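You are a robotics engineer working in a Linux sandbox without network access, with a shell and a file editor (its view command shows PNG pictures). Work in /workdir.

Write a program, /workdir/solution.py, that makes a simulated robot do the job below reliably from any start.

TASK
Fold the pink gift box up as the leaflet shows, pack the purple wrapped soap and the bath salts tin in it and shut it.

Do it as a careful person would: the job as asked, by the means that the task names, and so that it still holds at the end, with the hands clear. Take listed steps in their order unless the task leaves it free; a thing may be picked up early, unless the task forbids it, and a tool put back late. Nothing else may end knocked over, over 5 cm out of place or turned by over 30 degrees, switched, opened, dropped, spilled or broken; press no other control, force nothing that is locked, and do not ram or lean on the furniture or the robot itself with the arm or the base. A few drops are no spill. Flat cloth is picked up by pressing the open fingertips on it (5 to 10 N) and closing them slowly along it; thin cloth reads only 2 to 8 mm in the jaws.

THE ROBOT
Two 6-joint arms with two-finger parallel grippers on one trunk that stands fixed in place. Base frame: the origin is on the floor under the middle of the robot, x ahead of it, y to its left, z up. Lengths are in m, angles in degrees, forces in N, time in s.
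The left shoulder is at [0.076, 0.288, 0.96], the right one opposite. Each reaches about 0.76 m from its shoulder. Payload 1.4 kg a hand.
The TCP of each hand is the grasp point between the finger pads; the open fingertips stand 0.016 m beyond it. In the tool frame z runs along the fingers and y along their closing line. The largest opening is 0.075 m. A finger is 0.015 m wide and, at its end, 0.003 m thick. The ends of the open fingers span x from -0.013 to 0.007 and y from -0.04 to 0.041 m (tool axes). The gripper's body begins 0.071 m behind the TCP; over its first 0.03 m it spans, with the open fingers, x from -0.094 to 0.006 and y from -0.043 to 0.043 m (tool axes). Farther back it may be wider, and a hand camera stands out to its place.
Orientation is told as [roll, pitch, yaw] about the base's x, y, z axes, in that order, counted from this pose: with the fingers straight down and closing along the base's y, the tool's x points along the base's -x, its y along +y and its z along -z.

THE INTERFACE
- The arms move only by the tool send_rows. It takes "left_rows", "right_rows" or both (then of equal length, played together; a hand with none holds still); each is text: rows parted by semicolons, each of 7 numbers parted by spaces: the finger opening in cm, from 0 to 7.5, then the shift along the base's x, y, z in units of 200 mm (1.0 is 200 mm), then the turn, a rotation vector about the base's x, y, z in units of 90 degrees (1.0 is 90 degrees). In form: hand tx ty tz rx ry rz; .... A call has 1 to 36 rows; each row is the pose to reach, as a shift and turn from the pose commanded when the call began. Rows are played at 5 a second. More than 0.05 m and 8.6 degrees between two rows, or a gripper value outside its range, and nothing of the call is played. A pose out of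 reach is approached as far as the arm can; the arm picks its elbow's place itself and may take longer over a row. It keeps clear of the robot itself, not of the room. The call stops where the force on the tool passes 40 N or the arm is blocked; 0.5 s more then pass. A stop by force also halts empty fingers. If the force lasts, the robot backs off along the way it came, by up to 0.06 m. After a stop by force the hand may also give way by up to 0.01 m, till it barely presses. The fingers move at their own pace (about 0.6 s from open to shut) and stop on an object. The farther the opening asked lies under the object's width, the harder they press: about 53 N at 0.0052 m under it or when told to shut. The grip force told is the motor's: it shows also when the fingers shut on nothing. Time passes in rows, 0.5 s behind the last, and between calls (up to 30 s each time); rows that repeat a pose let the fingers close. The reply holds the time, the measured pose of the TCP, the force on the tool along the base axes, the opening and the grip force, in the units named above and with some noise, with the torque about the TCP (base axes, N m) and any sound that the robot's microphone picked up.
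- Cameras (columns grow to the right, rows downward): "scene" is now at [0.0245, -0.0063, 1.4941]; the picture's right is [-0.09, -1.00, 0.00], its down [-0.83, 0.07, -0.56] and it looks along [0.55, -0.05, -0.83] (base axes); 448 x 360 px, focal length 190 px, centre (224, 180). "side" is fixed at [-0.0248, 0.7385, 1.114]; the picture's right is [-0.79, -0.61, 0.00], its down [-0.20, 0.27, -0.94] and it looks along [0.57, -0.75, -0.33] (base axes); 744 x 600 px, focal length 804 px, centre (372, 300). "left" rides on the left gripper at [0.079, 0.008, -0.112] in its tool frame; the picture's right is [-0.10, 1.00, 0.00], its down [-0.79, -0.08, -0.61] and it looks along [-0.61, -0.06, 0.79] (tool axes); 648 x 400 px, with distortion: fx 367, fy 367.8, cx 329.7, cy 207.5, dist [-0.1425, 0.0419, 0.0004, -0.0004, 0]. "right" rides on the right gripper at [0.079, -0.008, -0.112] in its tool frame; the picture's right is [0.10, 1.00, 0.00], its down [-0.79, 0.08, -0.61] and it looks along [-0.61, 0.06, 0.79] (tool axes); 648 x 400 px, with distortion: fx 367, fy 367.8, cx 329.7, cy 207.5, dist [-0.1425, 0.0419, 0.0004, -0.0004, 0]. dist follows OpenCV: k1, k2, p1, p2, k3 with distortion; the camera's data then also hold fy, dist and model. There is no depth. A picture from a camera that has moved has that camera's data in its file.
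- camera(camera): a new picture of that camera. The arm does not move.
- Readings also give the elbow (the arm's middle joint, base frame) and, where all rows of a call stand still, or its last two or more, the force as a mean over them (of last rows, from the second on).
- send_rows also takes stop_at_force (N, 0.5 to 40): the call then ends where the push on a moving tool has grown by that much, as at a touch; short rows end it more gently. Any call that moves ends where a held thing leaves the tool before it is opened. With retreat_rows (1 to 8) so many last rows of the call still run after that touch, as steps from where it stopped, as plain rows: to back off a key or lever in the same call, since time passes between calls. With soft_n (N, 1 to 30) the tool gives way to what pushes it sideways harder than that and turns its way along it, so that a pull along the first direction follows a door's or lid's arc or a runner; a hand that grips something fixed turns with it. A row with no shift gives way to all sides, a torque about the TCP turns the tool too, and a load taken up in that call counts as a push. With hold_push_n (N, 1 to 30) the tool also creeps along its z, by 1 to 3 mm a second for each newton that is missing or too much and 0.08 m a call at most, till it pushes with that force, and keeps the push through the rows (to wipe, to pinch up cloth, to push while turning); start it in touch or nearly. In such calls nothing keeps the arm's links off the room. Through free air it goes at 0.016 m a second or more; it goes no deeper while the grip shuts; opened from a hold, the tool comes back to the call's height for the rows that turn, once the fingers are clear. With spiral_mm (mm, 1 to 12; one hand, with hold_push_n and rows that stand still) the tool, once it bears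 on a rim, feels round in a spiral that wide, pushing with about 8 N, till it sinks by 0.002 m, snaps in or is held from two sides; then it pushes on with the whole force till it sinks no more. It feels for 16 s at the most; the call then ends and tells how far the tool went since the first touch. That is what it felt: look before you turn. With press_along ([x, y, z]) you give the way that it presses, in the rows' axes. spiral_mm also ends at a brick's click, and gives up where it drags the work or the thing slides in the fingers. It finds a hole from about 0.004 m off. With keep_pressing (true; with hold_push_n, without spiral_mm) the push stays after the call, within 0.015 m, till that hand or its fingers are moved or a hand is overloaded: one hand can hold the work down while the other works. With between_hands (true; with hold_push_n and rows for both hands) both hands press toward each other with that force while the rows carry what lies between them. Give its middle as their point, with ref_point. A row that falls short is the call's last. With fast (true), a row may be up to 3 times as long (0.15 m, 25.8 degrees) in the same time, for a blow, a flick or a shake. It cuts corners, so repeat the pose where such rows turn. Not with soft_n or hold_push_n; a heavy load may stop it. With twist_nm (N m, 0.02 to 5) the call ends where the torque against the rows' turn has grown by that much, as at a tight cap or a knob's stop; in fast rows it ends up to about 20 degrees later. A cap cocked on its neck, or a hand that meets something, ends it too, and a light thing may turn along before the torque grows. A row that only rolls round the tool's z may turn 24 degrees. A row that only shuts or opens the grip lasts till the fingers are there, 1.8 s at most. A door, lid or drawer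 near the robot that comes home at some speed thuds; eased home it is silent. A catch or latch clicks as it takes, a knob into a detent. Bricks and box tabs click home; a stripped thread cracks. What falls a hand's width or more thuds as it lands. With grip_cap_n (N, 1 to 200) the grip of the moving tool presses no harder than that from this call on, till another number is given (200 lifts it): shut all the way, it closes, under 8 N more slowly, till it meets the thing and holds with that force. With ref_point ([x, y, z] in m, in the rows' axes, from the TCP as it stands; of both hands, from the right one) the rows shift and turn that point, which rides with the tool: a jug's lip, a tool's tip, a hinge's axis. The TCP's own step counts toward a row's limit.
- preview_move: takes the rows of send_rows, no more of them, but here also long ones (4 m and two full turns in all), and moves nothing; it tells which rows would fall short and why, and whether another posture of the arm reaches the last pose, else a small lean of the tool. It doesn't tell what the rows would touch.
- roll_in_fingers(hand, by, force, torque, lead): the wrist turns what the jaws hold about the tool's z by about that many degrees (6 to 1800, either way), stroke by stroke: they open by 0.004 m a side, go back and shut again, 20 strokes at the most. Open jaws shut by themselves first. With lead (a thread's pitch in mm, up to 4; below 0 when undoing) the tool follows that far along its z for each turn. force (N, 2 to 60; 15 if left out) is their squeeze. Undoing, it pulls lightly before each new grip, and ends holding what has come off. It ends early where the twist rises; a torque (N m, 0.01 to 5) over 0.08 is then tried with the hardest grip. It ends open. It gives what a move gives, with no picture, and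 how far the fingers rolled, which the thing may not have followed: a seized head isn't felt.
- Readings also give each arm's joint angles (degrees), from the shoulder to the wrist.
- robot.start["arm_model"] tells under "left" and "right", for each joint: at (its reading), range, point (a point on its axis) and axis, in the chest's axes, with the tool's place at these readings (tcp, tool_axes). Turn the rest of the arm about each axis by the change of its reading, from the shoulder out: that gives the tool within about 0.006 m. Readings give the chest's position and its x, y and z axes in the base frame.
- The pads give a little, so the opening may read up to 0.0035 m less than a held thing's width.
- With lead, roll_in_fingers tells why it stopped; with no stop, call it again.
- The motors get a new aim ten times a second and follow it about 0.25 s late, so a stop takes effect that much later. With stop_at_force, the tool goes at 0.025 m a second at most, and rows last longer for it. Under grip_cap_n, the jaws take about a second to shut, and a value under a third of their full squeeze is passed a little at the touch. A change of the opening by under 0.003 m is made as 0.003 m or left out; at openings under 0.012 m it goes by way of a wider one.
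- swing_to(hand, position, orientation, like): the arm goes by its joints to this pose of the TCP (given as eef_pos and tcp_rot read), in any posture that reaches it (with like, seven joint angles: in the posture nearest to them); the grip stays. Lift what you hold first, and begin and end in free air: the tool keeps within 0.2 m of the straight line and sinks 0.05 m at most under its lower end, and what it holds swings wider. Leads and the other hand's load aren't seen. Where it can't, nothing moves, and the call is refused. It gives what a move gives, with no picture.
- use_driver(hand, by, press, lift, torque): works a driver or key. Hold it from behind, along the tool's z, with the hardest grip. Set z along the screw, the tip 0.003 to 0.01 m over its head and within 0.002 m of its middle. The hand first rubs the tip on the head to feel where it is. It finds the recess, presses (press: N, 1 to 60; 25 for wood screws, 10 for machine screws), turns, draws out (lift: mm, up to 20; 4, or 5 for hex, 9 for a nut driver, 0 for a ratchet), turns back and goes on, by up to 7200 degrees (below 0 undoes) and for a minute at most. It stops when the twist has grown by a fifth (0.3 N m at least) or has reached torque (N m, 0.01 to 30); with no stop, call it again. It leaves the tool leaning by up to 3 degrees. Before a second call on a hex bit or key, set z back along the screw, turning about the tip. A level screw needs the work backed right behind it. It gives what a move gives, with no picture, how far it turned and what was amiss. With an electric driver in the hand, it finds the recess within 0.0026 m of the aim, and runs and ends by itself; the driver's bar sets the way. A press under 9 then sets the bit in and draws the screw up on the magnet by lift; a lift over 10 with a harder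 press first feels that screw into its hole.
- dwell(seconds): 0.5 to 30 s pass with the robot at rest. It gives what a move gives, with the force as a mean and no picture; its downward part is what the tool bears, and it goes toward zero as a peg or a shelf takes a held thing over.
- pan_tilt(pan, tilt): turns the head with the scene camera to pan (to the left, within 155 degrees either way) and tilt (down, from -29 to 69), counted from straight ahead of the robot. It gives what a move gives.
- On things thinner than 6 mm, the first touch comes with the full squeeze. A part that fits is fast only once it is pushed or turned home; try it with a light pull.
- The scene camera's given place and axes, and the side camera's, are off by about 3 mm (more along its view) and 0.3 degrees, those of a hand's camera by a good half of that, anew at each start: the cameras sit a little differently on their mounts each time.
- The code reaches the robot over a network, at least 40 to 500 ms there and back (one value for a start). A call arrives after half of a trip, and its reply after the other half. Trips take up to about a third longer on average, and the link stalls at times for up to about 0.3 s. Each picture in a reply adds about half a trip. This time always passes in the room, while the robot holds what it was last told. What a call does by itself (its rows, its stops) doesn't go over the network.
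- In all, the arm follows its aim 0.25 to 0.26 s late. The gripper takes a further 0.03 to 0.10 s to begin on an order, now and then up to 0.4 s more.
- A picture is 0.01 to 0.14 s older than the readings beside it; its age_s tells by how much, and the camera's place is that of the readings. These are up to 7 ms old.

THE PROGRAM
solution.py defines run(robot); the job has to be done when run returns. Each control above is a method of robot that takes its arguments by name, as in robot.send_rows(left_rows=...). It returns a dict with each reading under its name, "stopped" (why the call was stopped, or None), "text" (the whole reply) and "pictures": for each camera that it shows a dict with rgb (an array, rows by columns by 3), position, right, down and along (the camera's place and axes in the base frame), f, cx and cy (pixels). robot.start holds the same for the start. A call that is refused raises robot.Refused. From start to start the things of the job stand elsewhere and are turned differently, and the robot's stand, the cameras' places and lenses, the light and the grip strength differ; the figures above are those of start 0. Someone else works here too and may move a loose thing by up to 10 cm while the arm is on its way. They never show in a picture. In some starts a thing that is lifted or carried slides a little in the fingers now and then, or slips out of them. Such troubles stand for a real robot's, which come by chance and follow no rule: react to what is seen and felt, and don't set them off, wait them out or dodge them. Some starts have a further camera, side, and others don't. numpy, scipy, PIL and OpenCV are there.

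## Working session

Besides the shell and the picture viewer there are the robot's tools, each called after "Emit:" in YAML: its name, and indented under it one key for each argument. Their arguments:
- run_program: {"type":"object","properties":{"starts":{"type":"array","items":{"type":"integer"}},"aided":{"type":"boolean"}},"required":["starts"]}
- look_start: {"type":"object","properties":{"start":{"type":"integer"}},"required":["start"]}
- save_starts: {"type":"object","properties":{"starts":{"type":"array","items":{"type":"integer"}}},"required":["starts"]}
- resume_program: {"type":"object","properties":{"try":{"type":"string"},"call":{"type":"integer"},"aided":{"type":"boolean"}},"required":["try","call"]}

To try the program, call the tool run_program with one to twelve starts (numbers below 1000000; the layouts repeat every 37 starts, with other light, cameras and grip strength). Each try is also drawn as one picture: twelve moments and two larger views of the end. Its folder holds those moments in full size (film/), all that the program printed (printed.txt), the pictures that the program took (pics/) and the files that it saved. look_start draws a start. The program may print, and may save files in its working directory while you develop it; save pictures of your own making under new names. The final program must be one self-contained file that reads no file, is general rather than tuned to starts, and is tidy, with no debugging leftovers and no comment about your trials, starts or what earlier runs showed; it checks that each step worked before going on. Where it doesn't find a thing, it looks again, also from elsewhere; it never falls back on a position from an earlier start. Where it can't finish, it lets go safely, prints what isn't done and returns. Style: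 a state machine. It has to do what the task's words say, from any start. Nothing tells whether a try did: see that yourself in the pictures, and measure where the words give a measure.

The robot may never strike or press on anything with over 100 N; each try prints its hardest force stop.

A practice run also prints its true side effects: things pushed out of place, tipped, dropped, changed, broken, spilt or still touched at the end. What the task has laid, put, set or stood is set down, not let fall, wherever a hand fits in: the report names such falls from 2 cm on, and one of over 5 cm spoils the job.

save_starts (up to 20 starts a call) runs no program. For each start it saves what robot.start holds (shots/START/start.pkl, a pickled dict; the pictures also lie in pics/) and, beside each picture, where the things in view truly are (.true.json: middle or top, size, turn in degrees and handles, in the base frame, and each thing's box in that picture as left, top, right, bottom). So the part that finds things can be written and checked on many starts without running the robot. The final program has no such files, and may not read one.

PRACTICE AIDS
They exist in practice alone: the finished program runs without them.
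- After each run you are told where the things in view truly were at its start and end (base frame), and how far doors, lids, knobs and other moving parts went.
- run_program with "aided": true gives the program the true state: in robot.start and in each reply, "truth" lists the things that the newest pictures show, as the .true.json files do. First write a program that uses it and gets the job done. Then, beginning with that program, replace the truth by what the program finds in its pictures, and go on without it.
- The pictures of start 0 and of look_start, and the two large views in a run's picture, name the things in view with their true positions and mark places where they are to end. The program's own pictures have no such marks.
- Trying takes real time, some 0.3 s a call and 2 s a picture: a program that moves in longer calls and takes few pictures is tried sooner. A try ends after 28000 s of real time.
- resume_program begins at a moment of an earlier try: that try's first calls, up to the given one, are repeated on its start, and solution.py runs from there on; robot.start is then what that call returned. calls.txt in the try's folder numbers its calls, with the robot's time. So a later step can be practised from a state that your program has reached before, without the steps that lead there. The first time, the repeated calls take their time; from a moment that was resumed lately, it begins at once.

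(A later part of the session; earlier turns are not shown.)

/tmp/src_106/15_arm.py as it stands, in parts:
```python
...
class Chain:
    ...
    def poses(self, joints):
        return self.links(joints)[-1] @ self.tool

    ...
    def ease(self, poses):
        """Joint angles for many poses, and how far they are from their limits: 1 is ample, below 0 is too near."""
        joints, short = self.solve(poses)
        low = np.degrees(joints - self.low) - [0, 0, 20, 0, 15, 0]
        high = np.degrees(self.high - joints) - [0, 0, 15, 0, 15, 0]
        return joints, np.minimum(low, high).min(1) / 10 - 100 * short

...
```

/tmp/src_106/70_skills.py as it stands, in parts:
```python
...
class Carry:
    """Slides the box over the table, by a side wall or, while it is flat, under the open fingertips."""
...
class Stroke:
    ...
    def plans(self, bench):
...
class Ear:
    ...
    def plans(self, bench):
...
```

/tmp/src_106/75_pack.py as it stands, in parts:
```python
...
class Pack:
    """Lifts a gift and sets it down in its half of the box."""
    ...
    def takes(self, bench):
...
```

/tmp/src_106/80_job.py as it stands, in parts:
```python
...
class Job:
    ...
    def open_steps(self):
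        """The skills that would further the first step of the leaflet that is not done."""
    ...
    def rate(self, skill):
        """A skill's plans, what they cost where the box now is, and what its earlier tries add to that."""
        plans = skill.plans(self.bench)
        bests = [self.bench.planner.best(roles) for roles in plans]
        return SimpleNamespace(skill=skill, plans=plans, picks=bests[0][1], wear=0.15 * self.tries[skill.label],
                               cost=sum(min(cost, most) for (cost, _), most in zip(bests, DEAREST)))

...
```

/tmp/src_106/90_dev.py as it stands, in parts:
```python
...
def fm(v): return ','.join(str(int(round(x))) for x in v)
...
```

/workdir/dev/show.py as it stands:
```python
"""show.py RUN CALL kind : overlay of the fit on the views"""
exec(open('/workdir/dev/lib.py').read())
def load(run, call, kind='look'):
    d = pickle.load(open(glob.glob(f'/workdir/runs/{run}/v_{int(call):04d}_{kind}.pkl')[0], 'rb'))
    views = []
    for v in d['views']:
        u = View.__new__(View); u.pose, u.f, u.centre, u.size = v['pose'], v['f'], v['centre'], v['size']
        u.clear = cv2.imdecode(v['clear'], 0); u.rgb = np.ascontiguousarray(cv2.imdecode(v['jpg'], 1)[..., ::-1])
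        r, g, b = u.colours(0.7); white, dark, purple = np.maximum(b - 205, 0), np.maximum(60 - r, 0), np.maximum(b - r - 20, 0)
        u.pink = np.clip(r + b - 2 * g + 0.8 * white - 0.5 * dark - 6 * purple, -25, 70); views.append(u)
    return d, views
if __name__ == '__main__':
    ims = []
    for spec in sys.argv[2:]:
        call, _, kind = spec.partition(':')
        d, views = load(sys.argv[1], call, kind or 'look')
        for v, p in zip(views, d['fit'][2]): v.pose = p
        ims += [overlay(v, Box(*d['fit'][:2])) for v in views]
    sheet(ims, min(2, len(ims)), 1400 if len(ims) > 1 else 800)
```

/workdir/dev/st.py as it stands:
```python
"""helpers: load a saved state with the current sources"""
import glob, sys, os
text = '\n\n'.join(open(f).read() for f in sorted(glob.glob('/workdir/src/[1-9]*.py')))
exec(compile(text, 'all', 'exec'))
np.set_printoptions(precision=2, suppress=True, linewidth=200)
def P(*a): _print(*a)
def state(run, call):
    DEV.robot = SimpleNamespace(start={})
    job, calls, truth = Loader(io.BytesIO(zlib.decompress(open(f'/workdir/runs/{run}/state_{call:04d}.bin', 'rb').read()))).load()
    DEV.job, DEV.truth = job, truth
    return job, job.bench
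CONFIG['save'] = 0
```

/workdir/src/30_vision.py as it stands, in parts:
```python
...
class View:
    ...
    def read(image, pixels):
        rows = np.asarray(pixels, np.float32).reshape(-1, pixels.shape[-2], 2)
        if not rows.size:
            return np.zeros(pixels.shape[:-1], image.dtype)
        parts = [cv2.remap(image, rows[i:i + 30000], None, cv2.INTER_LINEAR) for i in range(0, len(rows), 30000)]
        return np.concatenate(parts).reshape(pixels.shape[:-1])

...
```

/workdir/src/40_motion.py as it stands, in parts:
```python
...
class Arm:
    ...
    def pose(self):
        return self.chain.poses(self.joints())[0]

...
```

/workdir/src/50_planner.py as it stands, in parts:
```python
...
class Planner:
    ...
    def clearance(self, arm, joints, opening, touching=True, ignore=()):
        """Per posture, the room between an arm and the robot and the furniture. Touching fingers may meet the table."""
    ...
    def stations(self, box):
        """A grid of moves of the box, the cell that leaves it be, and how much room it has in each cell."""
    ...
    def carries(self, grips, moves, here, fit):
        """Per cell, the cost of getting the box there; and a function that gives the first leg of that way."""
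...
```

View /workdir/view/a.png

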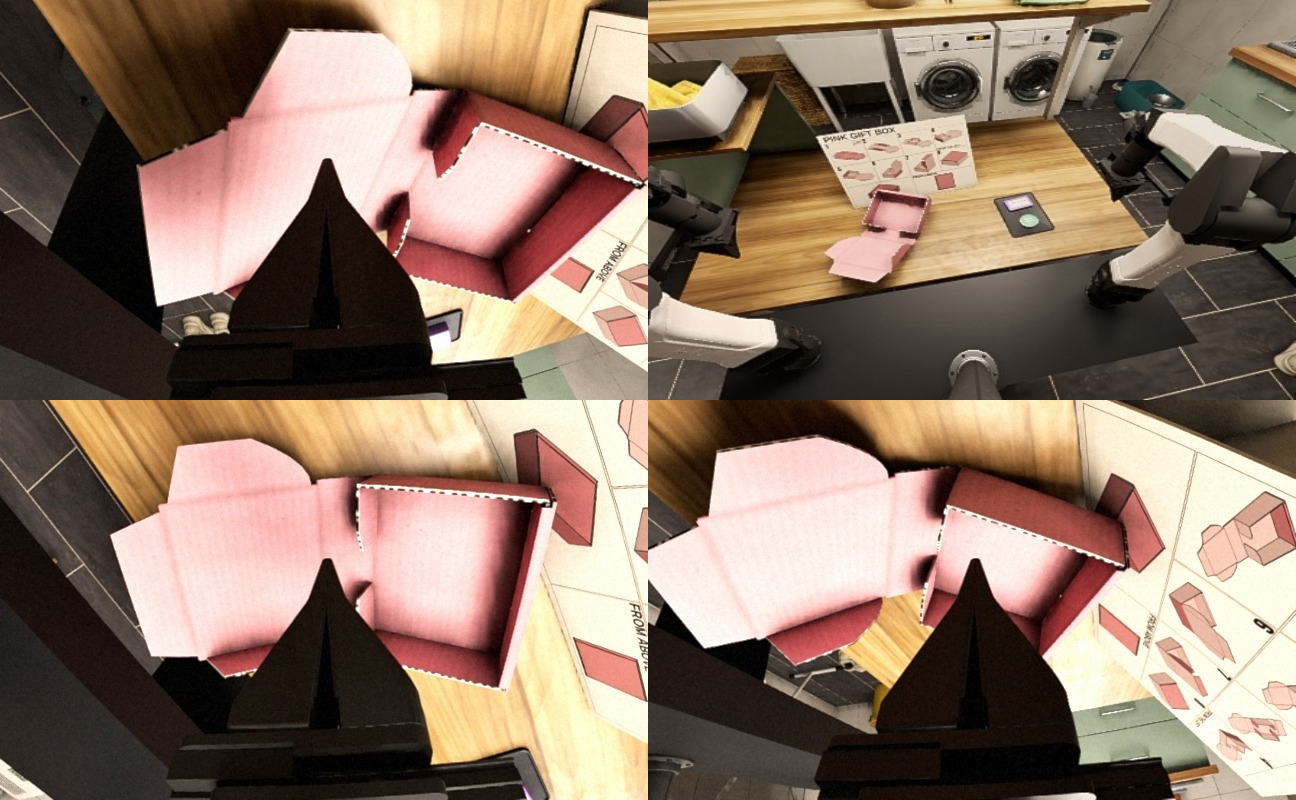

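```bash
cd /workdir; sed -n '/WORK stand the box/,/WORK shut/p' runs/106_start48/out.txt | grep -v "explain\|SEEN\|register" | cut -c1-200 | tail -62
```

```text
[510 t1744 c158]     let_:605 l miss 1,0,1 w22  F 2,-1,-2 
[512 t1752 c159] TRUE  388,142,722 yaw -176.0 tilt 0 fw=90 wt=82 iw=97 bw=41 flap=61 rs=89 rfe=90 rbe=92 rw=88 ls=90 lfe=90 lbe=92 lw=89
[512 t1752 c163] == WORK pack the purple wrapped soap right roll=0 lean=-12 cant=6 cost=1.75 hand=right half=1 end=-90
[516 t1777 c164]   glance n 58/59 share 0.98 score 2857 missed [] view [ 2.  -0.9  2.1 -0.1 -0.4 -0.2] box -1,1
[520 t1791 c165]     touc:142 r miss -1,-1,-2 w68  F 0,-2,1 
[521 t1792 c165]     sett:816 r miss 2,0,6 w68  F -5,0,1 
[522 t1793 c165]     sett:816 r miss 2,1,5 w68  F -5,-1,-1 
[523 t1794 c165]     touc:144 r miss 0,0,-5 w68 p 0,0,-2 F 3,1,6 
[524 t1796 c165]     touc:148 r miss 2,1,-2 w68  F 2,1,-1 
[525 t1799 c165]     do:160 r miss 0,0,-4 w54  F 1,0,0 
[526 t1800 c165]     do:164 r miss 3,3,7 w54  F -2,0,-3 
[530 t1824 c166]     do:168 r miss 2,2,2 w54  F 0,0,0 
[531 t1825 c166]     do:169 r miss 3,3,5 w53 p 0,0,-2 F -1,-3,2 388,142,721
[532 t1826 c166]     do:175 r miss 2,2,5 w62  F 1,2,0 
[533 t1828 c166]     do:176 r miss 0,0,3 w62  F 2,1,0 
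[535 t1835 c166] TRUE  388,142,721 yaw -176.0 tilt 0 fw=90 wt=82 iw=97 bw=41 flap=61 rs=89 rfe=90 rbe=92 rw=88 ls=90 lfe=90 lbe=92 lw=89
[537 t1840 c167] FOUND purple wrapped soap 350,128,743 -82 packed | true [('354,132,733', -82.0)]
[537 t1840 c167] == WORK pack the bath salts tin left roll=0 lean=-38 cant=0 cost=1.05 hand=left half=-1.00 end=180
[541 t1858 c168]   glance n 75/92 share 0.82 score 4158 missed [] view [0.3 1.4 1.1 0.1 0.1 0. ] box 0,-1
[547 t1878 c172]     touc:142 l miss 0,2,-2 w68  F -5,6,1 374,188,721 y=-174.0 bw=9 lid=-3 flap=66
[548 t1879 c172]     sett:816 l miss -1,2,1 w68  F -3,3,0 bw=8
[549 t1880 c172]     sett:816 l miss 1,0,2 w68  F 4,-7,-2 373,191,721
[550 t1881 c173]     touc:144 l miss -1,1,-8 w68 p 0,0,-2 F 1,-3,6 flap=64
[551 t1882 c173]     touc:148 l miss -2,1,-1 w68  F 3,-6,-1 
[552 t1885 c173]     do:160 l miss 0,-2,-2 w54  F 3,-4,1 bw=12 flap=61
[553 t1887 c173]     do:164 l miss 0,-5,5 w54  F 3,-4,-2 
[556 t1909 c177]     do:168 l miss -31,23,-36 w54  F -5,0,13 391,182,750 y=-172.0 t=23 bw=23 lid=4 rbe=84 ls=88 lbe=80
[557 t1910 c177]     do:169 l miss -31,24,-35 w54 p 0,0,-2 F -5,0,13 391,181,752 t=26 bw=26 rbe=82
[558 t1912 c177]     do:171 l miss 2,-1,2 w54  F 2,-1,-2 394,185,721 y=-175.0 t=0 bw=16 ls=89 lbe=77 lid=0
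[560 t1929 c182] PRINT Setback: the bath salts tin does not go in
[561 t1931 c182]     rele:282 l miss 3,-2,4 w54  F 0,-1,0 flap=60
[575 t1971 c190] PRINT Setback: the box is lost
[578 t1980 c192] SURVEY 376,167,769 yaw -161.1 base=41 fw=90 wt=86 iw=93 flap=60 rs=89 rfe=90 rbe=92 rw=88 ls=89 lfe=90 lbe=92 lw=91 | true 394,186,721 yaw -175.0 tilt 0 fw=90 wt=82 iw=97 bw=17 flap=6
[590 t2017 c203] PRINT Setback: the box is lost
[593 t2027 c205] SURVEY 379,172,769 yaw -163.1 base=41 fw=90 wt=86 iw=93 flap=60 rs=89 rfe=90 rbe=92 rw=88 ls=89 lfe=90 lbe=92 lw=91 | true 394,186,721 yaw -175.0 tilt 0 fw=90 wt=82 iw=97 bw=17 flap=6
[603 t2054 c222] TRUE  394,186,721 yaw -175.0 tilt 0 fw=90 wt=82 iw=97 bw=17 flap=61 rs=89 rfe=90 rbe=82 rw=88 ls=89 lfe=90 lbe=77 lw=89
[605 t2069 c223] FOUND bath salts tin 473,-137,744 0  | true [('470,-130,734', -113.0)]
[605 t2069 c224] == WORK pack the bath salts tin left roll=0 lean=-38 cant=0 cost=0.45 hand=left half=-1.00 end=180
[608 t2084 c225]   glance n 49/71 share 0.69 score 3127 missed ['lw'] view [-0.5 -0.6  0.6 -0.1  0.  -0.2] box 0,0
[612 t2099 c225]     touc:142 l miss 0,1,0 w68  F -4,3,0 394,186,721 bw=17 flap=61
[613 t2100 c225]     sett:816 l miss -1,2,-1 w68  F 1,-1,0 
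[614 t2101 c225]     sett:816 l miss 2,-2,2 w68  F 0,1,0 
[615 t2103 c225]     touc:144 l miss 0,3,-7 w68 p 0,0,-2 F -4,7,6 
[616 t2104 c225]     touc:148 l miss -1,2,-1 w68  F -3,4,1 
[617 t2107 c225]     do:160 l miss 2,-1,-2 w54  F -2,2,0 
[618 t2108 c226]     do:164 l miss 2,-4,8 w54  F 1,-2,-3 
[621 t2126 c228]     do:168 l miss 7,-1,5 w54  F -1,0,1 
[622 t2127 c228]     do:169 l miss 8,-2,6 w54 p 0,0,-2 F 0,0,3 
[623 t2129 c228]     do:175 l miss 7,-1,5 w66  F -1,0,1 
[624 t2131 c228]     do:176 l miss 0,0,1 w66  F 0,0,-2 
[634 t2171 c241] TRUE  394,186,721 yaw -175.0 tilt 0 fw=90 wt=82 iw=97 bw=17 flap=61 rs=89 rfe=90 rbe=82 rw=88 ls=89 lfe=90 lbe=77 lw=89
[636 t2178 c242] FOUND bath salts tin 426,180,744 0 packed | true [('425,185,733', -109.0)]
[636 t2178 c246] == CARRY for shut the lid left side=left side flip=-1 tilt=-0.00 y=-0.00 cost=0.00 -> 394,221,721 yaw 170.1 fw
[638 t2187 c246]   glance n 53/62 share 0.85 score 2662 missed [] view [-0.2 -0.3 -0.2 -0.   0.1  0. ] box 0,0
[639 t2189 c246]     take:598 l miss 1,0,1 w28  F 0,0,1 
[640 t2190 c246]     sett:816 l miss 3,-1,3 w28  F -3,1,1 
[641 t2192 c246]     take:600 l miss 1,-1,3 w2  F -3,1,1 393,185,721
[642 t2194 c246]     do:648 l miss 0,1,2 w2  F 1,-1,2 393,222,721 y=170.0
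[643 t2196 c246]     let_:604 l miss 0,1,2 w22  F 2,0,0 
[644 t2198 c246]     let_:605 l miss 1,-1,0 w22  F -1,0,-2 
[646 t2204 c246] TRUE  393,222,721 yaw 170.0 tilt 0 fw=90 wt=82 iw=97 bw=17 flap=61 rs=89 rfe=90 rbe=82 rw=88 ls=89 lfe=90 lbe=77 lw=89
[646 t2204 c247] == WORK shut the lid left cost=0.14 | right flip=1 tilt=0 y=0 cost=0.07
```

```bash
cd /workdir; export OMP_NUM_THREADS=1 OPENBLAS_NUM_THREADS=1; for s in 45 36 2 23 25 44 70; do grep -A6 -m1 "WORK shut" runs/106_start$s/out.txt | grep "WORK\|glance" | cut -c1-150; grep -B3 -m1 "WORK shut" runs/106_start$s/out.txt | grep "SEEN\|TRUE" | cut -c1-150; done; ls runs/106_start45 | grep "v_072"; python3 dev/show.py 106_start45 $(ls runs/106_start45 | grep "v_072.*glance" | sed 's/v_0\([0-9]*\)_.*/\1:glance/')
```

```text
[720 t2186 c314] == WORK shut the lid right cost=0.23 | left flip=-1 tilt=-30 y=0 cost=0.28
[723 t2196 c315]   glance n 0/15 share 0.00 score 1239 missed ['rs'] view [-0. -0.  0.  0. -0.  0.] box 0,0
[723 t2196 c315]   glance n 9/15 share 0.60 score 1384 missed [] view [ 0.7  4.3  3.5  0.3 -0.3  0.2] box 0,0
[726 t2208 c315]   glance n 48/57 share 0.84 score 1670 missed [] view [ 0.3 -0.7  0.2  0.  -0.4 -0. ] box 0,0
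[718 t2183 c314] SEEN  485,32,721 yaw 40.3 fw=90 wt=86 iw=93 bw=39 flap=64 rs=89 rfe=90 rbe=89 rw=94 ls=89 lfe=90 lbe=89 lw=97
[718 t2183 c314] TRUE  473,29,721 yaw 40.0 tilt 0 fw=90 wt=80 iw=99 bw=39 flap=65 rs=89 rfe=90 rbe=90 rw=92 ls=91 lfe=90 lbe=90 lw=98
[564 t1820 c190] == WORK shut the lid left cost=0.16 | right flip=1 tilt=0 y=0 cost=0.02
[566 t1827 c190]   glance n 15/16 share 0.94 score 1946 missed [] view [ 0.8 -0.6 -0.5 -0.  -0.2 -0. ] box 0,0
[569 t1842 c190]   glance n 7/21 share 0.33 score 1574 missed ['flap'] view [ 0.7 -0.3  0.3  0.1 -0.1 -0.1] box 0,0
[569 t1842 c190]   glance n 18/19 share 0.95 score 1755 missed [] view [ 2.9 -1.6  4.3 -0.4 -0.1 -0.1] box 0,0
[562 t1814 c189] SEEN  425,95,721 yaw 156.3 fw=90 wt=86 iw=93 bw=40 flap=63 rs=89 rfe=90 rbe=89 rw=89 ls=89 lfe=90 lbe=91 lw=93
[562 t1814 c189] TRUE  420,101,721 yaw 156.0 tilt 0 fw=90 wt=83 iw=96 bw=39 flap=63 rs=89 rfe=90 rbe=90 rw=90 ls=89 lfe=90 lbe=90 lw=91
[599 t1889 c188] == WORK shut the lid left cost=0.14 | right flip=1 tilt=15 y=0 cost=0.13
[601 t1896 c188]   glance n 13/14 share 0.93 score 1892 missed [] view [ 0.7 -0.2  0.   0.  -0.2 -0.2] box 0,0
[604 t1917 c196]   glance n 24/31 share 0.77 score 1725 missed [] view [ 0.3 -0.1 -0.2 -0.   0.   0. ] box 0,0
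[597 t1880 c187] SEEN  332,113,721 yaw 169.5 fw=90 wt=86 iw=93 bw=39 lid=-2 flap=62 rs=89 rfe=90 rbe=90 rw=94 ls=89 lfe=90 lbe=90 lw=99
[597 t1880 c187] TRUE  331,116,721 yaw 170.0 tilt 0 fw=90 wt=85 iw=94 bw=39 flap=63 rs=90 rfe=90 rbe=90 rw=95 ls=89 lfe=90 lbe=90 lw=99
[628 t2035 c172] == WORK shut the lid right cost=0.19 | left flip=-1 tilt=0 y=0 cost=0.00
[631 t2051 c172]   glance n 73/77 share 0.95 score 2914 missed [] view [ 0.9 -0.9  1.4  0.3 -0.2 -0.3] box -1,0
[633 t2056 c172]   glance n 17/18 share 0.94 score 1741 missed [] view [ 0.3  0.  -0.   0.  -0.2  0. ] box 0,0
[626 t2029 c170] SEEN  328,62,721 yaw -1.5 fw=90 wt=86 iw=93 bw=40 lid=5 flap=63 rs=89 rfe=90 rbe=90 rw=97 ls=89 lfe=90 lbe=89 lw=100
[626 t2029 c170] TRUE  329,71,721 yaw -1.0 tilt 0 fw=90 wt=83 iw=96 bw=39 lid=5 flap=62 rs=89 rfe=90 rbe=90 rw=97 ls=89 lfe=90 lbe=89 lw=99
[536 t1713 c170] == WORK shut the lid left cost=0.14 | right flip=1 tilt=0 y=0 cost=0.02
[538 t1720 c171]   glance n 14/14 share 1.00 score 1849 missed [] view [ 0.8  0.4  0.6  0.  -0.2 -0.1] box 0,0
[541 t1734 c171]   glance n 12/19 share 0.63 score 1846 missed [] view [-0.  -0.   0.1 -0.1 -0.2  0. ] box 0,0
[541 t1734 c171]   glance n 14/17 share 0.82 score 1889 missed [] view [ 2.7 -1.4  1.9 -0.4 -0.3 -0. ] box 0,0
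[534 t1705 c170] SEEN  411,42,721 yaw 163.2 fw=90 wt=86 iw=93 bw=41 flap=61 rs=89 rfe=90 rbe=90 rw=89 ls=89 lfe=90 lbe=89 lw=96
[534 t1705 c170] TRUE  406,44,721 yaw 164.0 tilt 0 fw=89 wt=88 iw=92 bw=40 flap=62 rs=89 rfe=90 rbe=90 rw=91 ls=90 lfe=90 lbe=90 lw=94
[585 t1845 c212] == WORK shut the lid left cost=0.17 | right flip=1 tilt=0 y=0 cost=0.08
[587 t1853 c212]   glance n 71/78 share 0.91 score 2842 missed [] view [ 0.1 -0.3 -0.1  0.1  0.1 -0. ] box 0,0
[590 t1866 c213]   glance n 23/28 share 0.82 score 1708 missed [] view [-0.8  0.3  0.1 -0.1 -0.1  0.2] box 0,0
[583 t1839 c211] SEEN  450,7,721 yaw 154.1 fw=90 wt=86 iw=93 bw=39 flap=66 rs=89 rfe=90 rbe=91 rw=98 ls=89 lfe=90 lbe=89 lw=96
[583 t1839 c211] TRUE  447,12,721 yaw 154.0 tilt 0 fw=90 wt=82 iw=98 bw=40 flap=67 rs=90 rfe=90 rbe=91 rw=98 ls=89 lfe=90 lbe=90 lw=96
[572 t2011 c186] == WORK shut the lid left cost=0.17 | right flip=1 tilt=0 y=0 cost=0.08
[574 t2020 c186]   glance n 42/50 share 0.84 score 1966 missed [] view [ 0.2  1.6 -0.4  0.5 -0.1  0. ] box 0,-1
[577 t2036 c188]   glance n 12/25 share 0.48 score 1819 missed [] view [ 0. -0. -0. -0. -0. -0.] box 0,0
[577 t2036 c188]   glance n 15/26 share 0.58 score 1868 missed [] view [-1.1 -1.8  0.2 -0.4  0.2 -0. ] box 0,0
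[570 t2001 c185] SEEN  462,31,721 yaw 148.0 fw=90 wt=86 iw=93 bw=41 lid=-2 flap=61 rs=89 rfe=90 rbe=90 rw=93 ls=89 lfe=90 lbe=91 lw=100
[570 t2001 c185] TRUE  459,38,721 yaw 148.0 tilt 0 fw=89 wt=90 iw=89 bw=40 flap=61 rs=90 rfe=90 rbe=90 rw=92 ls=89 lfe=90 lbe=90 lw=99
v_0723_glance.pkl
v_0726_glance.pkl
```

View /workdir/view/a.png

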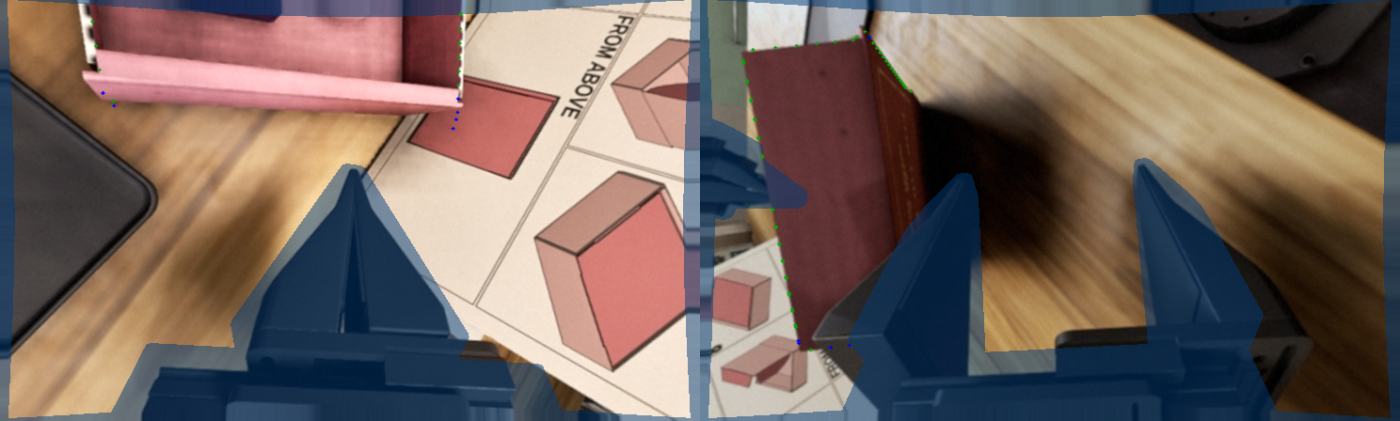

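```bash
cd /workdir; export OMP_NUM_THREADS=1 OPENBLAS_NUM_THREADS=1; grep "WORK\|CARRY\|Setback\|stopped\|TRUE\|FOUND\|SURVEY" runs/106_start57/out.txt | cut -c1-175 | sed -n '/WORK fold the back wall/,$p' | head -64
```

```text
[320 t989 c101] == WORK fold the back wall up left cost=0.13 | right cost=0.13
[331 t1030 c102]   stopped: stopped in row 1 (left hand): the force on the tool passed its limit at 40 N (the readings
[332 t1032 c102] PRINT Setback: stopped in row 1 (left hand): the force on the tool passed its limit at 40 N (the readings are from after the stop)
[346 t1075 c121] PRINT Setback: the box is lost
[351 t1093 c123] SURVEY 351,147,776 yaw -118.8 base=50 fw=90 wt=86 iw=93 rs=89 rfe=90 rbe=75 ls=89 lfe=90 lbe=88 | true 366,137,766 yaw -119.0 tilt 39 fw=90 wt=75 iw=104 bw=39
[353 t1102 c124] TRUE  366,137,766 yaw -119.0 tilt 39 fw=90 wt=75 iw=104 bw=39 lid=10 rs=89 rfe=90 rbe=92 ls=89 lfe=90 lbe=92
[353 t1102 c130] == CARRY for fold the left wing left side=left side flip=-1 tilt=39.63 y=-0.00 cost=0.20 -> 506,166,767 yaw 0.7 base
[364 t1139 c131] TRUE  509,166,768 yaw 1.0 tilt 40 fw=90 wt=75 iw=104 bw=40 lid=9 rs=88 rfe=90 rbe=91 ls=88 lfe=90 lbe=92
[364 t1139 c131] == WORK fold the left wing left flip=-1 tilt=0 y=0 dip=8 most=20 behind=20.60 cost=0.03
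[374 t1167 c132] TRUE  509,165,766 yaw 1.0 tilt 39 fw=90 wt=75 iw=104 bw=39 lid=7 rs=88 rfe=90 rbe=91 ls=88 lfe=90 lbe=92 lw=21
[374 t1167 c132] == WORK fold the left wing left flip=1 tilt=0 y=0 dip=0 most=28 behind=23.57 cost=0.33
[395 t1221 c141] PRINT Setback: the box is lost
[398 t1228 c143] SURVEY 506,152,721 yaw 3.8 fw=90 wt=86 iw=93 bw=39 lid=7 rs=89 rfe=90 rbe=75 ls=89 lfe=90 lbe=91 lw=37 | true 508,154,721 yaw 2.0 tilt 0 fw=90 wt=75 iw=104 bw
[402 t1241 c145] TRUE  508,154,721 yaw 2.0 tilt 0 fw=90 wt=75 iw=104 bw=34 lid=8 rs=88 rfe=90 rbe=91 ls=88 lfe=90 lbe=92 lw=34
[402 t1241 c163] == CARRY for fold the back wall up left side=left side flip=1 tilt=-0.00 y=-0.00 cost=0.00 -> 526,33,721 yaw 16.2 fw=9
[412 t1281 c163] TRUE  528,35,721 yaw 16.0 tilt 0 fw=90 wt=75 iw=104 bw=34 lid=8 rs=88 rfe=90 rbe=91 ls=89 lfe=90 lbe=92 lw=34
[412 t1281 c167] == WORK fold the back wall up right cost=0.21 | left cost=0.06
[429 t1351 c168] TRUE  522,55,770 yaw 17.0 tilt 43 fw=90 wt=75 iw=104 bw=43 lid=6 rs=88 rfe=90 rbe=91 ls=89 lfe=90 lbe=92 lw=34
[429 t1351 c184] == CARRY for fold the right wing left side=right side flip=-1 tilt=-1.49 y=0.00 cost=0.01 -> 613,185,770 yaw 136.6 ba
[440 t1400 c184] TRUE  614,181,770 yaw 136.0 tilt 42 fw=90 wt=75 iw=104 bw=42 lid=6 rs=89 rfe=90 rbe=91 ls=89 lfe=90 lbe=92 lw=34
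[440 t1400 c185] == WORK fold the right wing left flip=-1 tilt=0 y=0 dip=8 most=20 behind=20.60 cost=0.17
[450 t1431 c185] TRUE  615,182,768 yaw 137.0 tilt 41 fw=90 wt=75 iw=104 bw=41 lid=6 rs=89 rfe=90 rbe=91 rw=21 ls=89 lfe=90 lbe=92 lw=34
[450 t1431 c189] == CARRY for fold the right wing left side=right side flip=-1 tilt=-0.36 y=0.00 cost=0.00 -> 627,196,768 yaw 91.9 bas
[461 t1462 c190] TRUE  629,191,768 yaw 92.0 tilt 41 fw=90 wt=75 iw=104 bw=41 lid=6 rs=89 rfe=90 rbe=91 rw=21 ls=89 lfe=90 lbe=92 lw=34
[461 t1462 c191] == WORK fold the right wing left flip=-1 tilt=0 y=0 dip=2.80 most=28 behind=22.64 cost=0.17
[471 t1490 c191] TRUE  629,192,767 yaw 93.0 tilt 40 fw=90 wt=75 iw=104 bw=40 lid=6 rs=89 rfe=90 rbe=91 rw=33 ls=89 lfe=90 lbe=92 lw=34
[471 t1490 c191] == WORK fold the right wing left flip=-1 tilt=0 y=-12 dip=0 most=28 behind=27.73 cost=0.22
[481 t1534 c192] TRUE  630,192,767 yaw 93.0 tilt 39 fw=90 wt=75 iw=104 bw=39 lid=6 rs=89 rfe=90 rbe=91 rw=86 ls=89 lfe=90 lbe=92 lw=34
[481 t1534 c204] == CARRY for fold the left wing left side=left side flip=1 tilt=-0.41 y=-0.00 cost=0.00 -> 632,204,767 yaw 47.8 bas
[491 t1569 c204] TRUE  633,202,767 yaw 48.0 tilt 39 fw=90 wt=75 iw=104 bw=39 lid=6 rs=89 rfe=90 rbe=91 rw=86 ls=89 lfe=90 lbe=92 lw=34
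[491 t1569 c205] == WORK fold the left wing left flip=1 tilt=-15 y=0 dip=0 most=36 behind=27.48 cost=0.29
[501 t1613 c205] TRUE  632,202,766 yaw 48.0 tilt 39 fw=90 wt=75 iw=104 bw=39 lid=6 rs=89 rfe=90 rbe=91 rw=86 ls=89 lfe=90 lbe=92 lw=88
[501 t1613 c208] == CARRY for fold the flap left side=left side flip=1 tilt=-1.07 y=-0.00 cost=0.01 -> 630,199,765 yaw 62.7 bas
[511 t1637 c209] TRUE  627,202,766 yaw 62.0 tilt 39 fw=90 wt=75 iw=104 bw=39 lid=6 rs=89 rfe=90 rbe=91 rw=86 ls=89 lfe=90 lbe=92 lw=88
[511 t1637 c209] == WORK fold the flap left flip=-1 tilt=15 y=-24 dip=8 most=20 behind=21.60 cost=0.19
[522 t1668 c209] TRUE  628,202,766 yaw 63.0 tilt 38 fw=90 wt=75 iw=104 bw=38 lid=6 flap=20 rs=89 rfe=90 rbe=91 rw=86 ls=89 lfe=90 lbe=92 lw=88
[522 t1668 c210] == WORK fold the flap left flip=-1 tilt=15 y=-24 dip=0 most=36 behind=23.99 cost=0.35
[533 t1698 c210] TRUE  630,200,766 yaw 63.0 tilt 38 fw=90 wt=75 iw=104 bw=38 lid=6 flap=38 rs=89 rfe=90 rbe=91 rw=86 ls=89 lfe=90 lbe=92 lw=88
[533 t1698 c210] == WORK fold the flap left flip=-1 tilt=0 y=0 dip=0 most=20 behind=30.22 cost=0.05
[543 t1740 c211] PRINT Setback: the fingers have caught on something
[546 t1747 c212] SURVEY 584,96,721 yaw 31.3 fw=90 wt=86 iw=93 bw=38 lid=6 flap=61 rs=89 rfe=90 rbe=91 rw=88 ls=89 lfe=90 lbe=92 lw=87 | true 586,93,721 yaw 32.0 tilt 0 fw=90 w
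[548 t1757 c212] TRUE  586,93,721 yaw 32.0 tilt 0 fw=90 wt=75 iw=104 bw=37 lid=9 flap=54 rs=89 rfe=90 rbe=91 rw=86 ls=89 lfe=90 lbe=92 lw=88
[550 t1763 c213] FOUND purple wrapped soap 639,-153,743 -77  | true [('643,-156,734', -78.0)]
[552 t1766 c213] FOUND bath salts tin 555,-170,744 0  | true [('558,-168,734', -82.0)]
[552 t1766 c218] PRINT Setback: no way to pack the bath salts tin
[553 t1766 c218] TRUE  586,93,721 yaw 32.0 tilt 0 fw=90 wt=75 iw=104 bw=37 lid=9 flap=54 rs=89 rfe=90 rbe=91 rw=86 ls=89 lfe=90 lbe=92 lw=88
[553 t1766 c222] PRINT Setback: no way to pack the bath salts tin
[554 t1766 c222] TRUE  586,93,721 yaw 32.0 tilt 0 fw=90 wt=75 iw=104 bw=37 lid=9 flap=54 rs=89 rfe=90 rbe=91 rw=86 ls=89 lfe=90 lbe=92 lw=88
[554 t1766 c226] PRINT Setback: no way to pack the bath salts tin
[555 t1766 c227] TRUE  586,93,721 yaw 32.0 tilt 0 fw=90 wt=75 iw=104 bw=37 lid=9 flap=54 rs=89 rfe=90 rbe=91 rw=86 ls=89 lfe=90 lbe=92 lw=88
[555 t1766 c232] PRINT Setback: no way to pack the bath salts tin
[556 t1766 c232] TRUE  586,93,721 yaw 32.0 tilt 0 fw=90 wt=75 iw=104 bw=37 lid=9 flap=54 rs=89 rfe=90 rbe=91 rw=86 ls=89 lfe=90 lbe=92 lw=88
[556 t1766 c236] PRINT Setback: no way to pack the bath salts tin
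[557 t1766 c237] TRUE  586,93,721 yaw 32.0 tilt 0 fw=90 wt=75 iw=104 bw=37 lid=9 flap=54 rs=89 rfe=90 rbe=91 rw=86 ls=89 lfe=90 lbe=92 lw=88
[557 t1766 c241] PRINT Setback: no way to pack the bath salts tin
[558 t1766 c241] TRUE  586,93,721 yaw 32.0 tilt 0 fw=90 wt=75 iw=104 bw=37 lid=9 flap=54 rs=89 rfe=90 rbe=91 rw=86 ls=89 lfe=90 lbe=92 lw=88
[558 t1766 c245] PRINT Setback: no way to pack the bath salts tin
[559 t1766 c246] TRUE  586,93,721 yaw 32.0 tilt 0 fw=90 wt=75 iw=104 bw=37 lid=9 flap=54 rs=89 rfe=90 rbe=91 rw=86 ls=89 lfe=90 lbe=92 lw=88
```

```bash
cd /workdir; export OMP_NUM_THREADS=1 OPENBLAS_NUM_THREADS=1; sed -n '/^\[320 t989.*WORK/,/^\[332/p' runs/106_start57/out.txt | cut -c1-200; echo; sed -n '/^\[374 t1167.*WORK/,/^\[38[3-5]/p' runs/106_start57/out.txt | cut -c1-200; echo;  sed -n '/^\[533 t1698.*WORK/,/^\[543/p' runs/106_start57/out.txt | cut -c1-200; cat > /tmp/t.py <<'E'
exec(open('/workdir/dev/st.py').read())
job, b = state('106_start57', 552)
pl = b.planner
P({k: fm(t.pose[:3,3]*1000) for k,t in pl.things.items()}, {h: bool(a.calibrated) for h,a in b.arms.items()})
sk = job.open_steps()[0]; w = job.rate(sk); P(w.cost, len(w.plans[0][0].options), set(w.plans[0][0].hands))
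for g in b.gifts: P(g.name, [(o.arm.hand, round(o.cost,2)) for o in Pack(g).takes(b)][:5])
moves, here, fit = pl.stations(b.box); P(fit[here], (fit>0).sum())
grips = Carry.grips(b.box); P(len(grips.options))
cost, leg = pl.carries(grips, moves, here, fit); P(np.isfinite(cost).sum())
for h, arm in b.arms.items():
    j, e = arm.chain.ease(grips.poses[:, -1]); P(h, e.round(1), pl.clearance(arm, j, grips.opening).round(1))
E
python3 /tmp/t.py
```

```text
[320 t989 c101] == WORK fold the back wall up left cost=0.13 | right cost=0.13
[323 t1011 c101]   glance n 86/89 share 0.97 score 5359 missed [] view [-0.4 -0.6  0.7 -0.1 -0.1 -0.1] box 0,0
[324 t1012 c101]     do:39 r miss 2,0,1 w0  F -1,-1,0 
[325 t1015 c101]     do:40 r miss 2,2,1 w0 p 0,0,-15 F 0,0,14 
[327 t1020 c102]   glance n 51/51 share 1.00 score 2531 missed [] view [-0.7  2.1  1.2  0.  -0.2  0.1] box 0,-1
[328 t1027 c102]     do:50 l miss -1,-58,-31 w0 p 0,0,-6 F -5,10,14 512,162,820 t=63 fw=90 wt=87 iw=92 bw=18 lid=44 rs=89 rbe=78
[329 t1028 c102]     serv:617 l miss -1,-58,-32 w0 p 0,0,-6 F -3,9,14 512,161,821 t=64 wt=86 iw=93 bw=20 rbe=79
[330 t1029 c102]     serv:617 l miss 0,-45,-33 w0 p 0,-4,-10 F -4,9,19 512,156,823 t=69 wt=78 iw=101 bw=26 lid=43 rs=88 rbe=80
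[331 t1030 c102]   stopped: stopped in row 1 (left hand): the force on the tool passed its limit at 40 N (the readings
[332 t1032 c102]     serv:617 l miss 0,0,0 w0  F -1,0,1 511,138,797 t=94 wt=75 iw=104 bw=90 lid=5 rbe=92

[374 t1167 c132] == WORK fold the left wing left flip=1 tilt=0 y=0 dip=0 most=28 behind=23.57 cost=0.33
[376 t1174 c132]   glance n 47/63 share 0.75 score 3949 missed [] view [-0.  -0.5 -0.1 -0.1 -0.1  0.1] box 0,0
[377 t1176 c132]     pin_:759 l miss 2,0,2 w74  F 0,0,2 509,166,768 t=40
[378 t1176 c132]     sett:816 l miss 2,0,1 w74  F 0,-1,-1 
[379 t1179 c132]     pin_:762 l miss 1,2,6 w74 p 4,0,-23 F -3,0,23 509,172,779 y=0.0 t=46
[379 t1179 c132]    down    a= 21.1 lean   0.3 w 73.9 g 0.0 pin -25,2,-5 out 49,2,-4 card -4,-1,6 F 3,0,23 cmd 56
[380 t1181 c132]     sque:776 l miss 6,3,6 w66 p 4,0,-23 F -6,0,22 lw=22
[380 t1181 c132]    seize   a= 22.0 lean   1.8 w 66.0 g 11.8 pin -26,3,-5 out 40,2,-2 card -4,-1,6 F 6,0,22 cmd 49
[381 t1184 c132]     sque:776 l miss 1,3,6 w53 p 4,0,-23 F -6,1,20 509,171,779 lw=64
[381 t1184 c132]    top 70  a= 63.9 lean  28.2 w 52.8 g 6.9 pin -23,3,-4 out 23,2,21 card -4,0,6 F 6,-1,20 cmd 73
[383 t1193 c132]     do:801 l miss 1,1,1 w74  F -1,0,-1 509,153,744 t=19 bw=37 lw=34

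[533 t1698 c210] == WORK fold the flap left flip=-1 tilt=0 y=0 dip=0 most=20 behind=30.22 cost=0.05
[535 t1702 c210]   glance n 67/73 share 0.92 score 4615 missed [] view [-0.  -0.3  0.6 -0.2 -0.1 -0.2] box 0,0
[536 t1704 c210]     pin_:759 l miss 1,1,1 w75  F 2,0,1 630,201,767 t=39
[537 t1707 c210]     pin_:762 l miss 2,1,6 w74 p 4,-2,-23 F -2,2,23 626,203,776 t=44
[537 t1707 c210]    down    a= 37.9 lean   0.2 w 74.2 g 0.0 pin -32,2,-4 out 43,2,-4 card -3,-2,5 F 2,-1,23 cmd 47
[538 t1709 c210]     sque:776 l miss -2,3,5 w53 p 4,-2,-23 F -4,2,20 flap=57
[538 t1709 c210]    seize   a= 57.1 lean  -0.7 w 53.1 g 1.2 pin -32,2,-4 out 21,2,-4 card -3,-2,5 F 4,0,20 cmd 42
[539 t1712 c210]     do:791 l miss -2,3,5 w31 p 4,-2,-23 F -5,1,22 flap=106
[539 t1712 c210]    top 108 a=105.7 lean  19.3 w 31.4 g 0.1 pin -34,2,-4 out -4,2,7 card -3,-2,5 F 5,1,22 cmd 64
[541 t1732 c210]     do:801 l miss 0,1,0 w74  F -2,0,-2 642,194,741 t=16 flap=62
[543 t1740 c211] PRINT Setback: the fingers have caught on somethingTraceback (most recent call last):
  File "/tmp/t.py", line 2, in <module>
    job, b = state('106_start57', 552)
             ~~~~~^^^^^^^^^^^^^^^^^^^^
  File "<string>", line 9, in state
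FileNotFoundError: [Errno 2] No such file or directory: '/workdir/runs/106_start57/state_0552.bin'
```

```bash
cd /workdir; export OMP_NUM_THREADS=1 OPENBLAS_NUM_THREADS=1; ls runs/106_start57 | grep state_05; sed -i 's/552)/553)/' /tmp/t.py; python3 /tmp/t.py; for s in 18 2 23 25 36 40 44 45 48 70; do sed -n '/WORK fold the back wall/,/TRUE/p' runs/106_start$s/out.txt | grep "do:50\|TRUE" | sed 's/ F [^ ]*//; s/fw=.*bw/bw/; s/rs=.*//' | cut -c1-100 | tr '\n' ' '; echo; done
```

```text
state_0501.bin
state_0511.bin
state_0522.bin
state_0533.bin
state_0548.bin
state_0553.bin
state_0554.bin
state_0555.bin
state_0556.bin
state_0557.bin
state_0558.bin
state_0559.bin
{'leaflet': '937,157,757', 'tray': '608,-162,733', 'roof': '1094,583,1165', 'wall': '1114,863,1020', 'purple wrapped soap': '639,-153,733', 'bath salts tin': '555,-170,734'} {'left': True, 'right': True}
10.553474036853004 90 {np.str_('right')}
purple wrapped soap []
bath salts tin [('right', np.float64(0.09)), ('right', np.float64(0.1)), ('right', np.float64(0.11)), ('right', np.float64(0.12)), ('right', np.float64(0.12))]
4.032171226931584 2149
10
1
left [ -2.7 -12.2  -6.6  -3.1  -5.6 -13.8 -10.2 -18.8 -21.4 -14. ] [5.1 7.2 6.  5.9 4.7 6.6 5.2 5.5 5.  3.3]
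right [ -4.7 -21.9 -22.6  -5.5  -4.7 -21.9  -5.  -22.1 -22.1  -5. ] [4.3 3.8 4.6 4.8 4.1 3.4 2.4 2.5 1.4 1.8]
[342 t1054 c131]     do:50 l miss -6,0,5 w0 p 0,0,-6 336,121,794 t=91 wt=76 iw=103 bw=90 ls=89 lbe=9 [352 t1094 c131] TRUE  347,175,769 yaw 169.0 tilt 41 bw=41 lid=5  
[327 t1020 c100]     do:50 r miss 0,-1,7 w0 p 0,0,-6 398,165,793 t=90 bw=90 rbe=90 lbe=90 [337 t1061 c101] TRUE  431,119,766 yaw 36.0 tilt 38 bw=38  
[347 t1100 c98]     do:50 l miss 4,1,4 w0 p 0,0,-6 414,244,793 t=90 bw=90 rbe=90 [357 t1144 c99] TRUE  402,294,770 yaw -166.0 tilt 42 bw=42 lid=3  
[313 t1001 c100]     do:50 r miss -4,3,7 w0 p 0,0,-6 385,142,793 t=89 bw=89 rbe=90 lbe=90 [323 t1043 c101] TRUE  397,91,769 yaw 14.0 tilt 41 bw=41  
[338 t1083 c119]     do:50 r miss -4,1,6 w0 p 0,0,-6 392,163,793 t=88 bw=88 rbe=89 lbe=89 [348 t1126 c120] TRUE  410,117,770 yaw 22.0 tilt 43 bw=43  
[329 t903 c85]     do:50 r miss -1,-2,3 w0 p 0,0,-6 419,145,793 t=90 bw=90 rfe=91 rbe=90 lbe=90 [335 t940 c86] TRUE  445,99,770 yaw 29.0 tilt 43 bw=43  
[345 t1077 c146]     do:50 r miss 2,4,3 w0 p 0,0,-6 435,118,793 t=91 bw=90 rfe=91 rbe=90 lbe=90 [355 t1121 c147] TRUE  451,67,770 yaw 18.0 tilt 42 bw=42  
[366 t1137 c173]     do:50 r miss -4,-1,5 w0 p 0,0,-6 384,134,793 t=90 bw=90 rbe=90 lbe=90 [376 t1178 c173] TRUE  407,88,771 yaw 26.0 tilt 44 bw=44  
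[309 t1036 c103]     do:50 r miss -2,0,6 w0 p 0,0,-6 416,200,793 t=87 bw=87 rfe=91 lbe=89 [319 t1079 c104] TRUE  452,161,765 yaw 42.0 tilt 37 bw=37  [402 t1372 c139]     do:50 l miss -2,-3,0 w0 p 0,0,-6 428,161,800 t=100 bw=90 lid=9 rbe=90 [410 t1413 c140] TRUE  472,207,771 yaw 136.0 tilt 44 bw=44  
[329 t1128 c110]     do:50 r miss -6,0,1 w0 p 0,0,-6 459,112,793 t=90 bw=90 lbe=90 [339 t1172 c110] TRUE  468,59,770 yaw 10.0 tilt 42 bw=42  
```

```bash
cd /workdir; sed -n 554,720p runs/106_start45/out.txt | grep "WORK\|seize\|top \|down \|TRUE\|Setb" | sed 's/ fw=.*flap/ flap/; s/ rs=.*//' | cut -c1-140 | head -48
```

```text
[520 t1675 c273] == WORK fold the flap left flip=-1 tilt=0 y=0 dip=8 most=20 behind=22.53 cost=0.17
[525 t1683 c273]    down    a= 17.2 lean  -7.9 w 73.8 g 0.1 pin -26,2,-3 out 47,2,-13 card 3,12,1 F 4,0,23 cmd 30
[526 t1684 c273]    seize   a= 18.7 lean  -8.1 w 62.7 g 13.5 pin -24,1,-3 out 38,2,-12 card 3,12,1 F 5,0,20 cmd 25
[527 t1686 c273]    top 58  a= 54.2 lean  13.7 w 48.3 g 3.7 pin -22,1,-2 out 25,2,10 card -2,13,1 F 4,-1,18 cmd 45
[532 t1700 c274] TRUE  379,351,768 yaw 42.0 tilt 40 flap=28
[532 t1700 c274] == WORK fold the flap left flip=-1 tilt=0 y=0 dip=0 most=28 behind=24.94 cost=0.35
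[537 t1708 c274]    down    a= 27.7 lean   0.2 w 73.8 g 0.1 pin -28,-1,-2 out 46,-1,-2 card 1,11,0 F 3,-2,23 cmd 31
[538 t1711 c274]    seize   a= 29.9 lean   0.8 w 63.7 g 11.3 pin -28,-1,-2 out 35,-1,-1 card 1,11,0 F 6,-1,20 cmd 31
[539 t1712 c274]    top 71  a= 46.5 lean  11.6 w 51.8 g 3.2 pin -24,-2,-1 out 26,-1,9 card -4,11,0 F 2,0,16 cmd 55
[542 t1721 c274] TRUE  383,345,768 yaw 42.0 tilt 40 flap=28
[542 t1721 c274] == WORK fold the flap left flip=-1 tilt=0 y=0 dip=0 most=20 behind=25.63 cost=0.20
[548 t1729 c275]    down    a= 28.1 lean   0.2 w 73.4 g 0.1 pin -27,0,-3 out 46,0,-2 card 2,13,1 F 4,-2,23 cmd 29
[549 t1731 c275]    seize   a= 29.5 lean   0.7 w 64.6 g 7.1 pin -28,0,-2 out 36,1,-2 card 2,13,1 F 7,-2,20 cmd 30
[550 t1732 c275]    top 61  a= 45.3 lean   9.7 w 58.9 g 7.8 pin -26,0,-2 out 32,1,8 card 2,12,1 F 4,-2,18 cmd 46
[553 t1741 c275] TRUE  384,344,768 yaw 42.0 tilt 40 flap=28
[553 t1741 c275] == WORK fold the flap left flip=-1 tilt=0 y=0 dip=0 most=20 behind=25.83 cost=0.21
[559 t1749 c275]    down    a= 28.1 lean   0.0 w 74.1 g 0.1 pin -29,0,-3 out 45,0,-3 card 3,12,0 F 4,0,22 cmd 29
[560 t1751 c275]    seize   a= 29.9 lean   0.4 w 66.2 g 12.6 pin -30,0,-3 out 36,1,-2 card 3,12,0 F 6,-1,22 cmd 30
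[561 t1753 c275]    top 63  a= 44.1 lean   8.8 w 57.0 g 2.9 pin -27,0,-2 out 30,0,7 card -1,11,0 F 5,0,17 cmd 45
[564 t1761 c275] TRUE  388,341,768 yaw 42.0 tilt 40 flap=28
[564 t1761 c276] == WORK fold the flap left flip=-1 tilt=0 y=0 dip=0 most=20 behind=25.18 cost=0.33
[569 t1768 c276]    down    a= 28.1 lean  -0.1 w 73.6 g 0.1 pin -29,2,-3 out 45,2,-3 card 2,11,1 F 4,0,21 cmd 29
[570 t1771 c276]    seize   a= 31.2 lean   0.9 w 65.4 g 9.6 pin -29,2,-2 out 36,2,-1 card 2,11,1 F 5,0,22 cmd 30
[571 t1772 c276]    top 60  a= 44.3 lean   8.1 w 60.5 g 8.8 pin -28,1,-2 out 32,2,7 card 2,12,1 F 3,-1,18 cmd 44
[576 t1787 c276] TRUE  389,340,768 yaw 42.0 tilt 40 flap=27
[576 t1787 c276] == WORK fold the flap left flip=-1 tilt=0 y=0 dip=0 most=20 behind=26.51 cost=0.12
[581 t1797 c277]    down    a= 27.4 lean  -0.1 w 73.8 g 0.0 pin -31,1,-3 out 43,1,-3 card 3,10,1 F 4,-2,22 cmd 29
[582 t1799 c277]    seize   a= 30.8 lean   0.9 w 65.3 g 10.0 pin -30,1,-3 out 35,1,-2 card 2,11,1 F 5,1,21 cmd 29
[583 t1800 c277]    top 64  a= 41.0 lean   7.2 w 56.2 g 3.9 pin -26,0,-2 out 29,1,5 card -2,11,1 F 3,0,16 cmd 44
[586 t1809 c277] TRUE  393,335,768 yaw 42.0 tilt 40 flap=28
[586 t1809 c277] == WORK fold the flap left flip=-1 tilt=0 y=0 dip=0 most=20 behind=25.15 cost=0.50
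[592 t1817 c277]    down    a= 27.9 lean  -0.1 w 73.4 g 0.0 pin -28,0,-3 out 45,0,-3 card 3,12,1 F 5,-1,21 cmd 29
[593 t1819 c277]    seize   a= 31.2 lean   1.0 w 65.4 g 11.8 pin -29,0,-2 out 36,0,-1 card 3,12,1 F 6,0,21 cmd 31
[594 t1820 c277]    top 60  a= 40.5 lean   6.1 w 61.4 g 7.8 pin -27,0,-2 out 34,0,5 card 3,12,1 F 3,-2,17 cmd 45
[599 t1833 c277] TRUE  393,335,768 yaw 42.0 tilt 40 flap=28
[609 t1864 c286] TRUE  467,136,768 yaw 57.0 tilt 40 flap=28
[609 t1864 c287] == WORK fold the flap left flip=1 tilt=0 y=-24 dip=0 most=20 behind=25.08 cost=0.39
[614 t1873 c287]    down    a= 28.2 lean   0.0 w 74.6 g 0.2 pin -28,-21,10 out 46,-21,11 card 5,7,1 F -2,0,2 cmd 41
[615 t1875 c287]    seize   a= 28.1 lean  -0.8 w 50.6 g 0.1 pin -34,-20,10 out 17,-21,9 card -15,10,1 F 2,0,1 cmd 37
[616 t1878 c287]    top 108 a= 28.6 lean   5.8 w 29.0 g 1.2 pin -98,-34,6 out -70,-35,9 card -87,11,12 F 3,1,8 cmd 44
[629 t1929 c298] TRUE  541,82,779 yaw 53.0 tilt 53 flap=25
[629 t1929 c299] == WORK fold the flap left flip=1 tilt=0 y=-24 dip=0 most=36 behind=24.54 cost=0.44
[634 t1942 c299]    down    a= 25.2 lean   0.2 w 73.8 g 0.1 pin -25,-19,-4 out 49,-19,-4 card 5,10,1 F 4,1,23 cmd 49
[635 t1944 c299]    seize   a= 25.7 lean   0.8 w 63.4 g 13.2 pin -26,-19,-4 out 37,-19,-3 card 5,10,1 F 5,-1,21 cmd 41
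[636 t1947 c299]    top 81  a= 75.1 lean  36.3 w 43.0 g 7.2 pin -20,-20,-2 out 15,-20,23 card 3,10,1 F 6,0,18 cmd 74
[639 t1956 c299] TRUE  543,81,779 yaw 53.0 tilt 54 flap=41
[639 t1956 c299] == WORK fold the flap left flip=-1 tilt=0 y=0 dip=0 most=20 behind=29.86 cost=0.02
[644 t1970 c299]    down    a= 40.7 lean   0.5 w 73.9 g 0.1 pin -31,1,-4 out 43,1,-3 card 3,8,0 F 3,0,24 cmd 38
```

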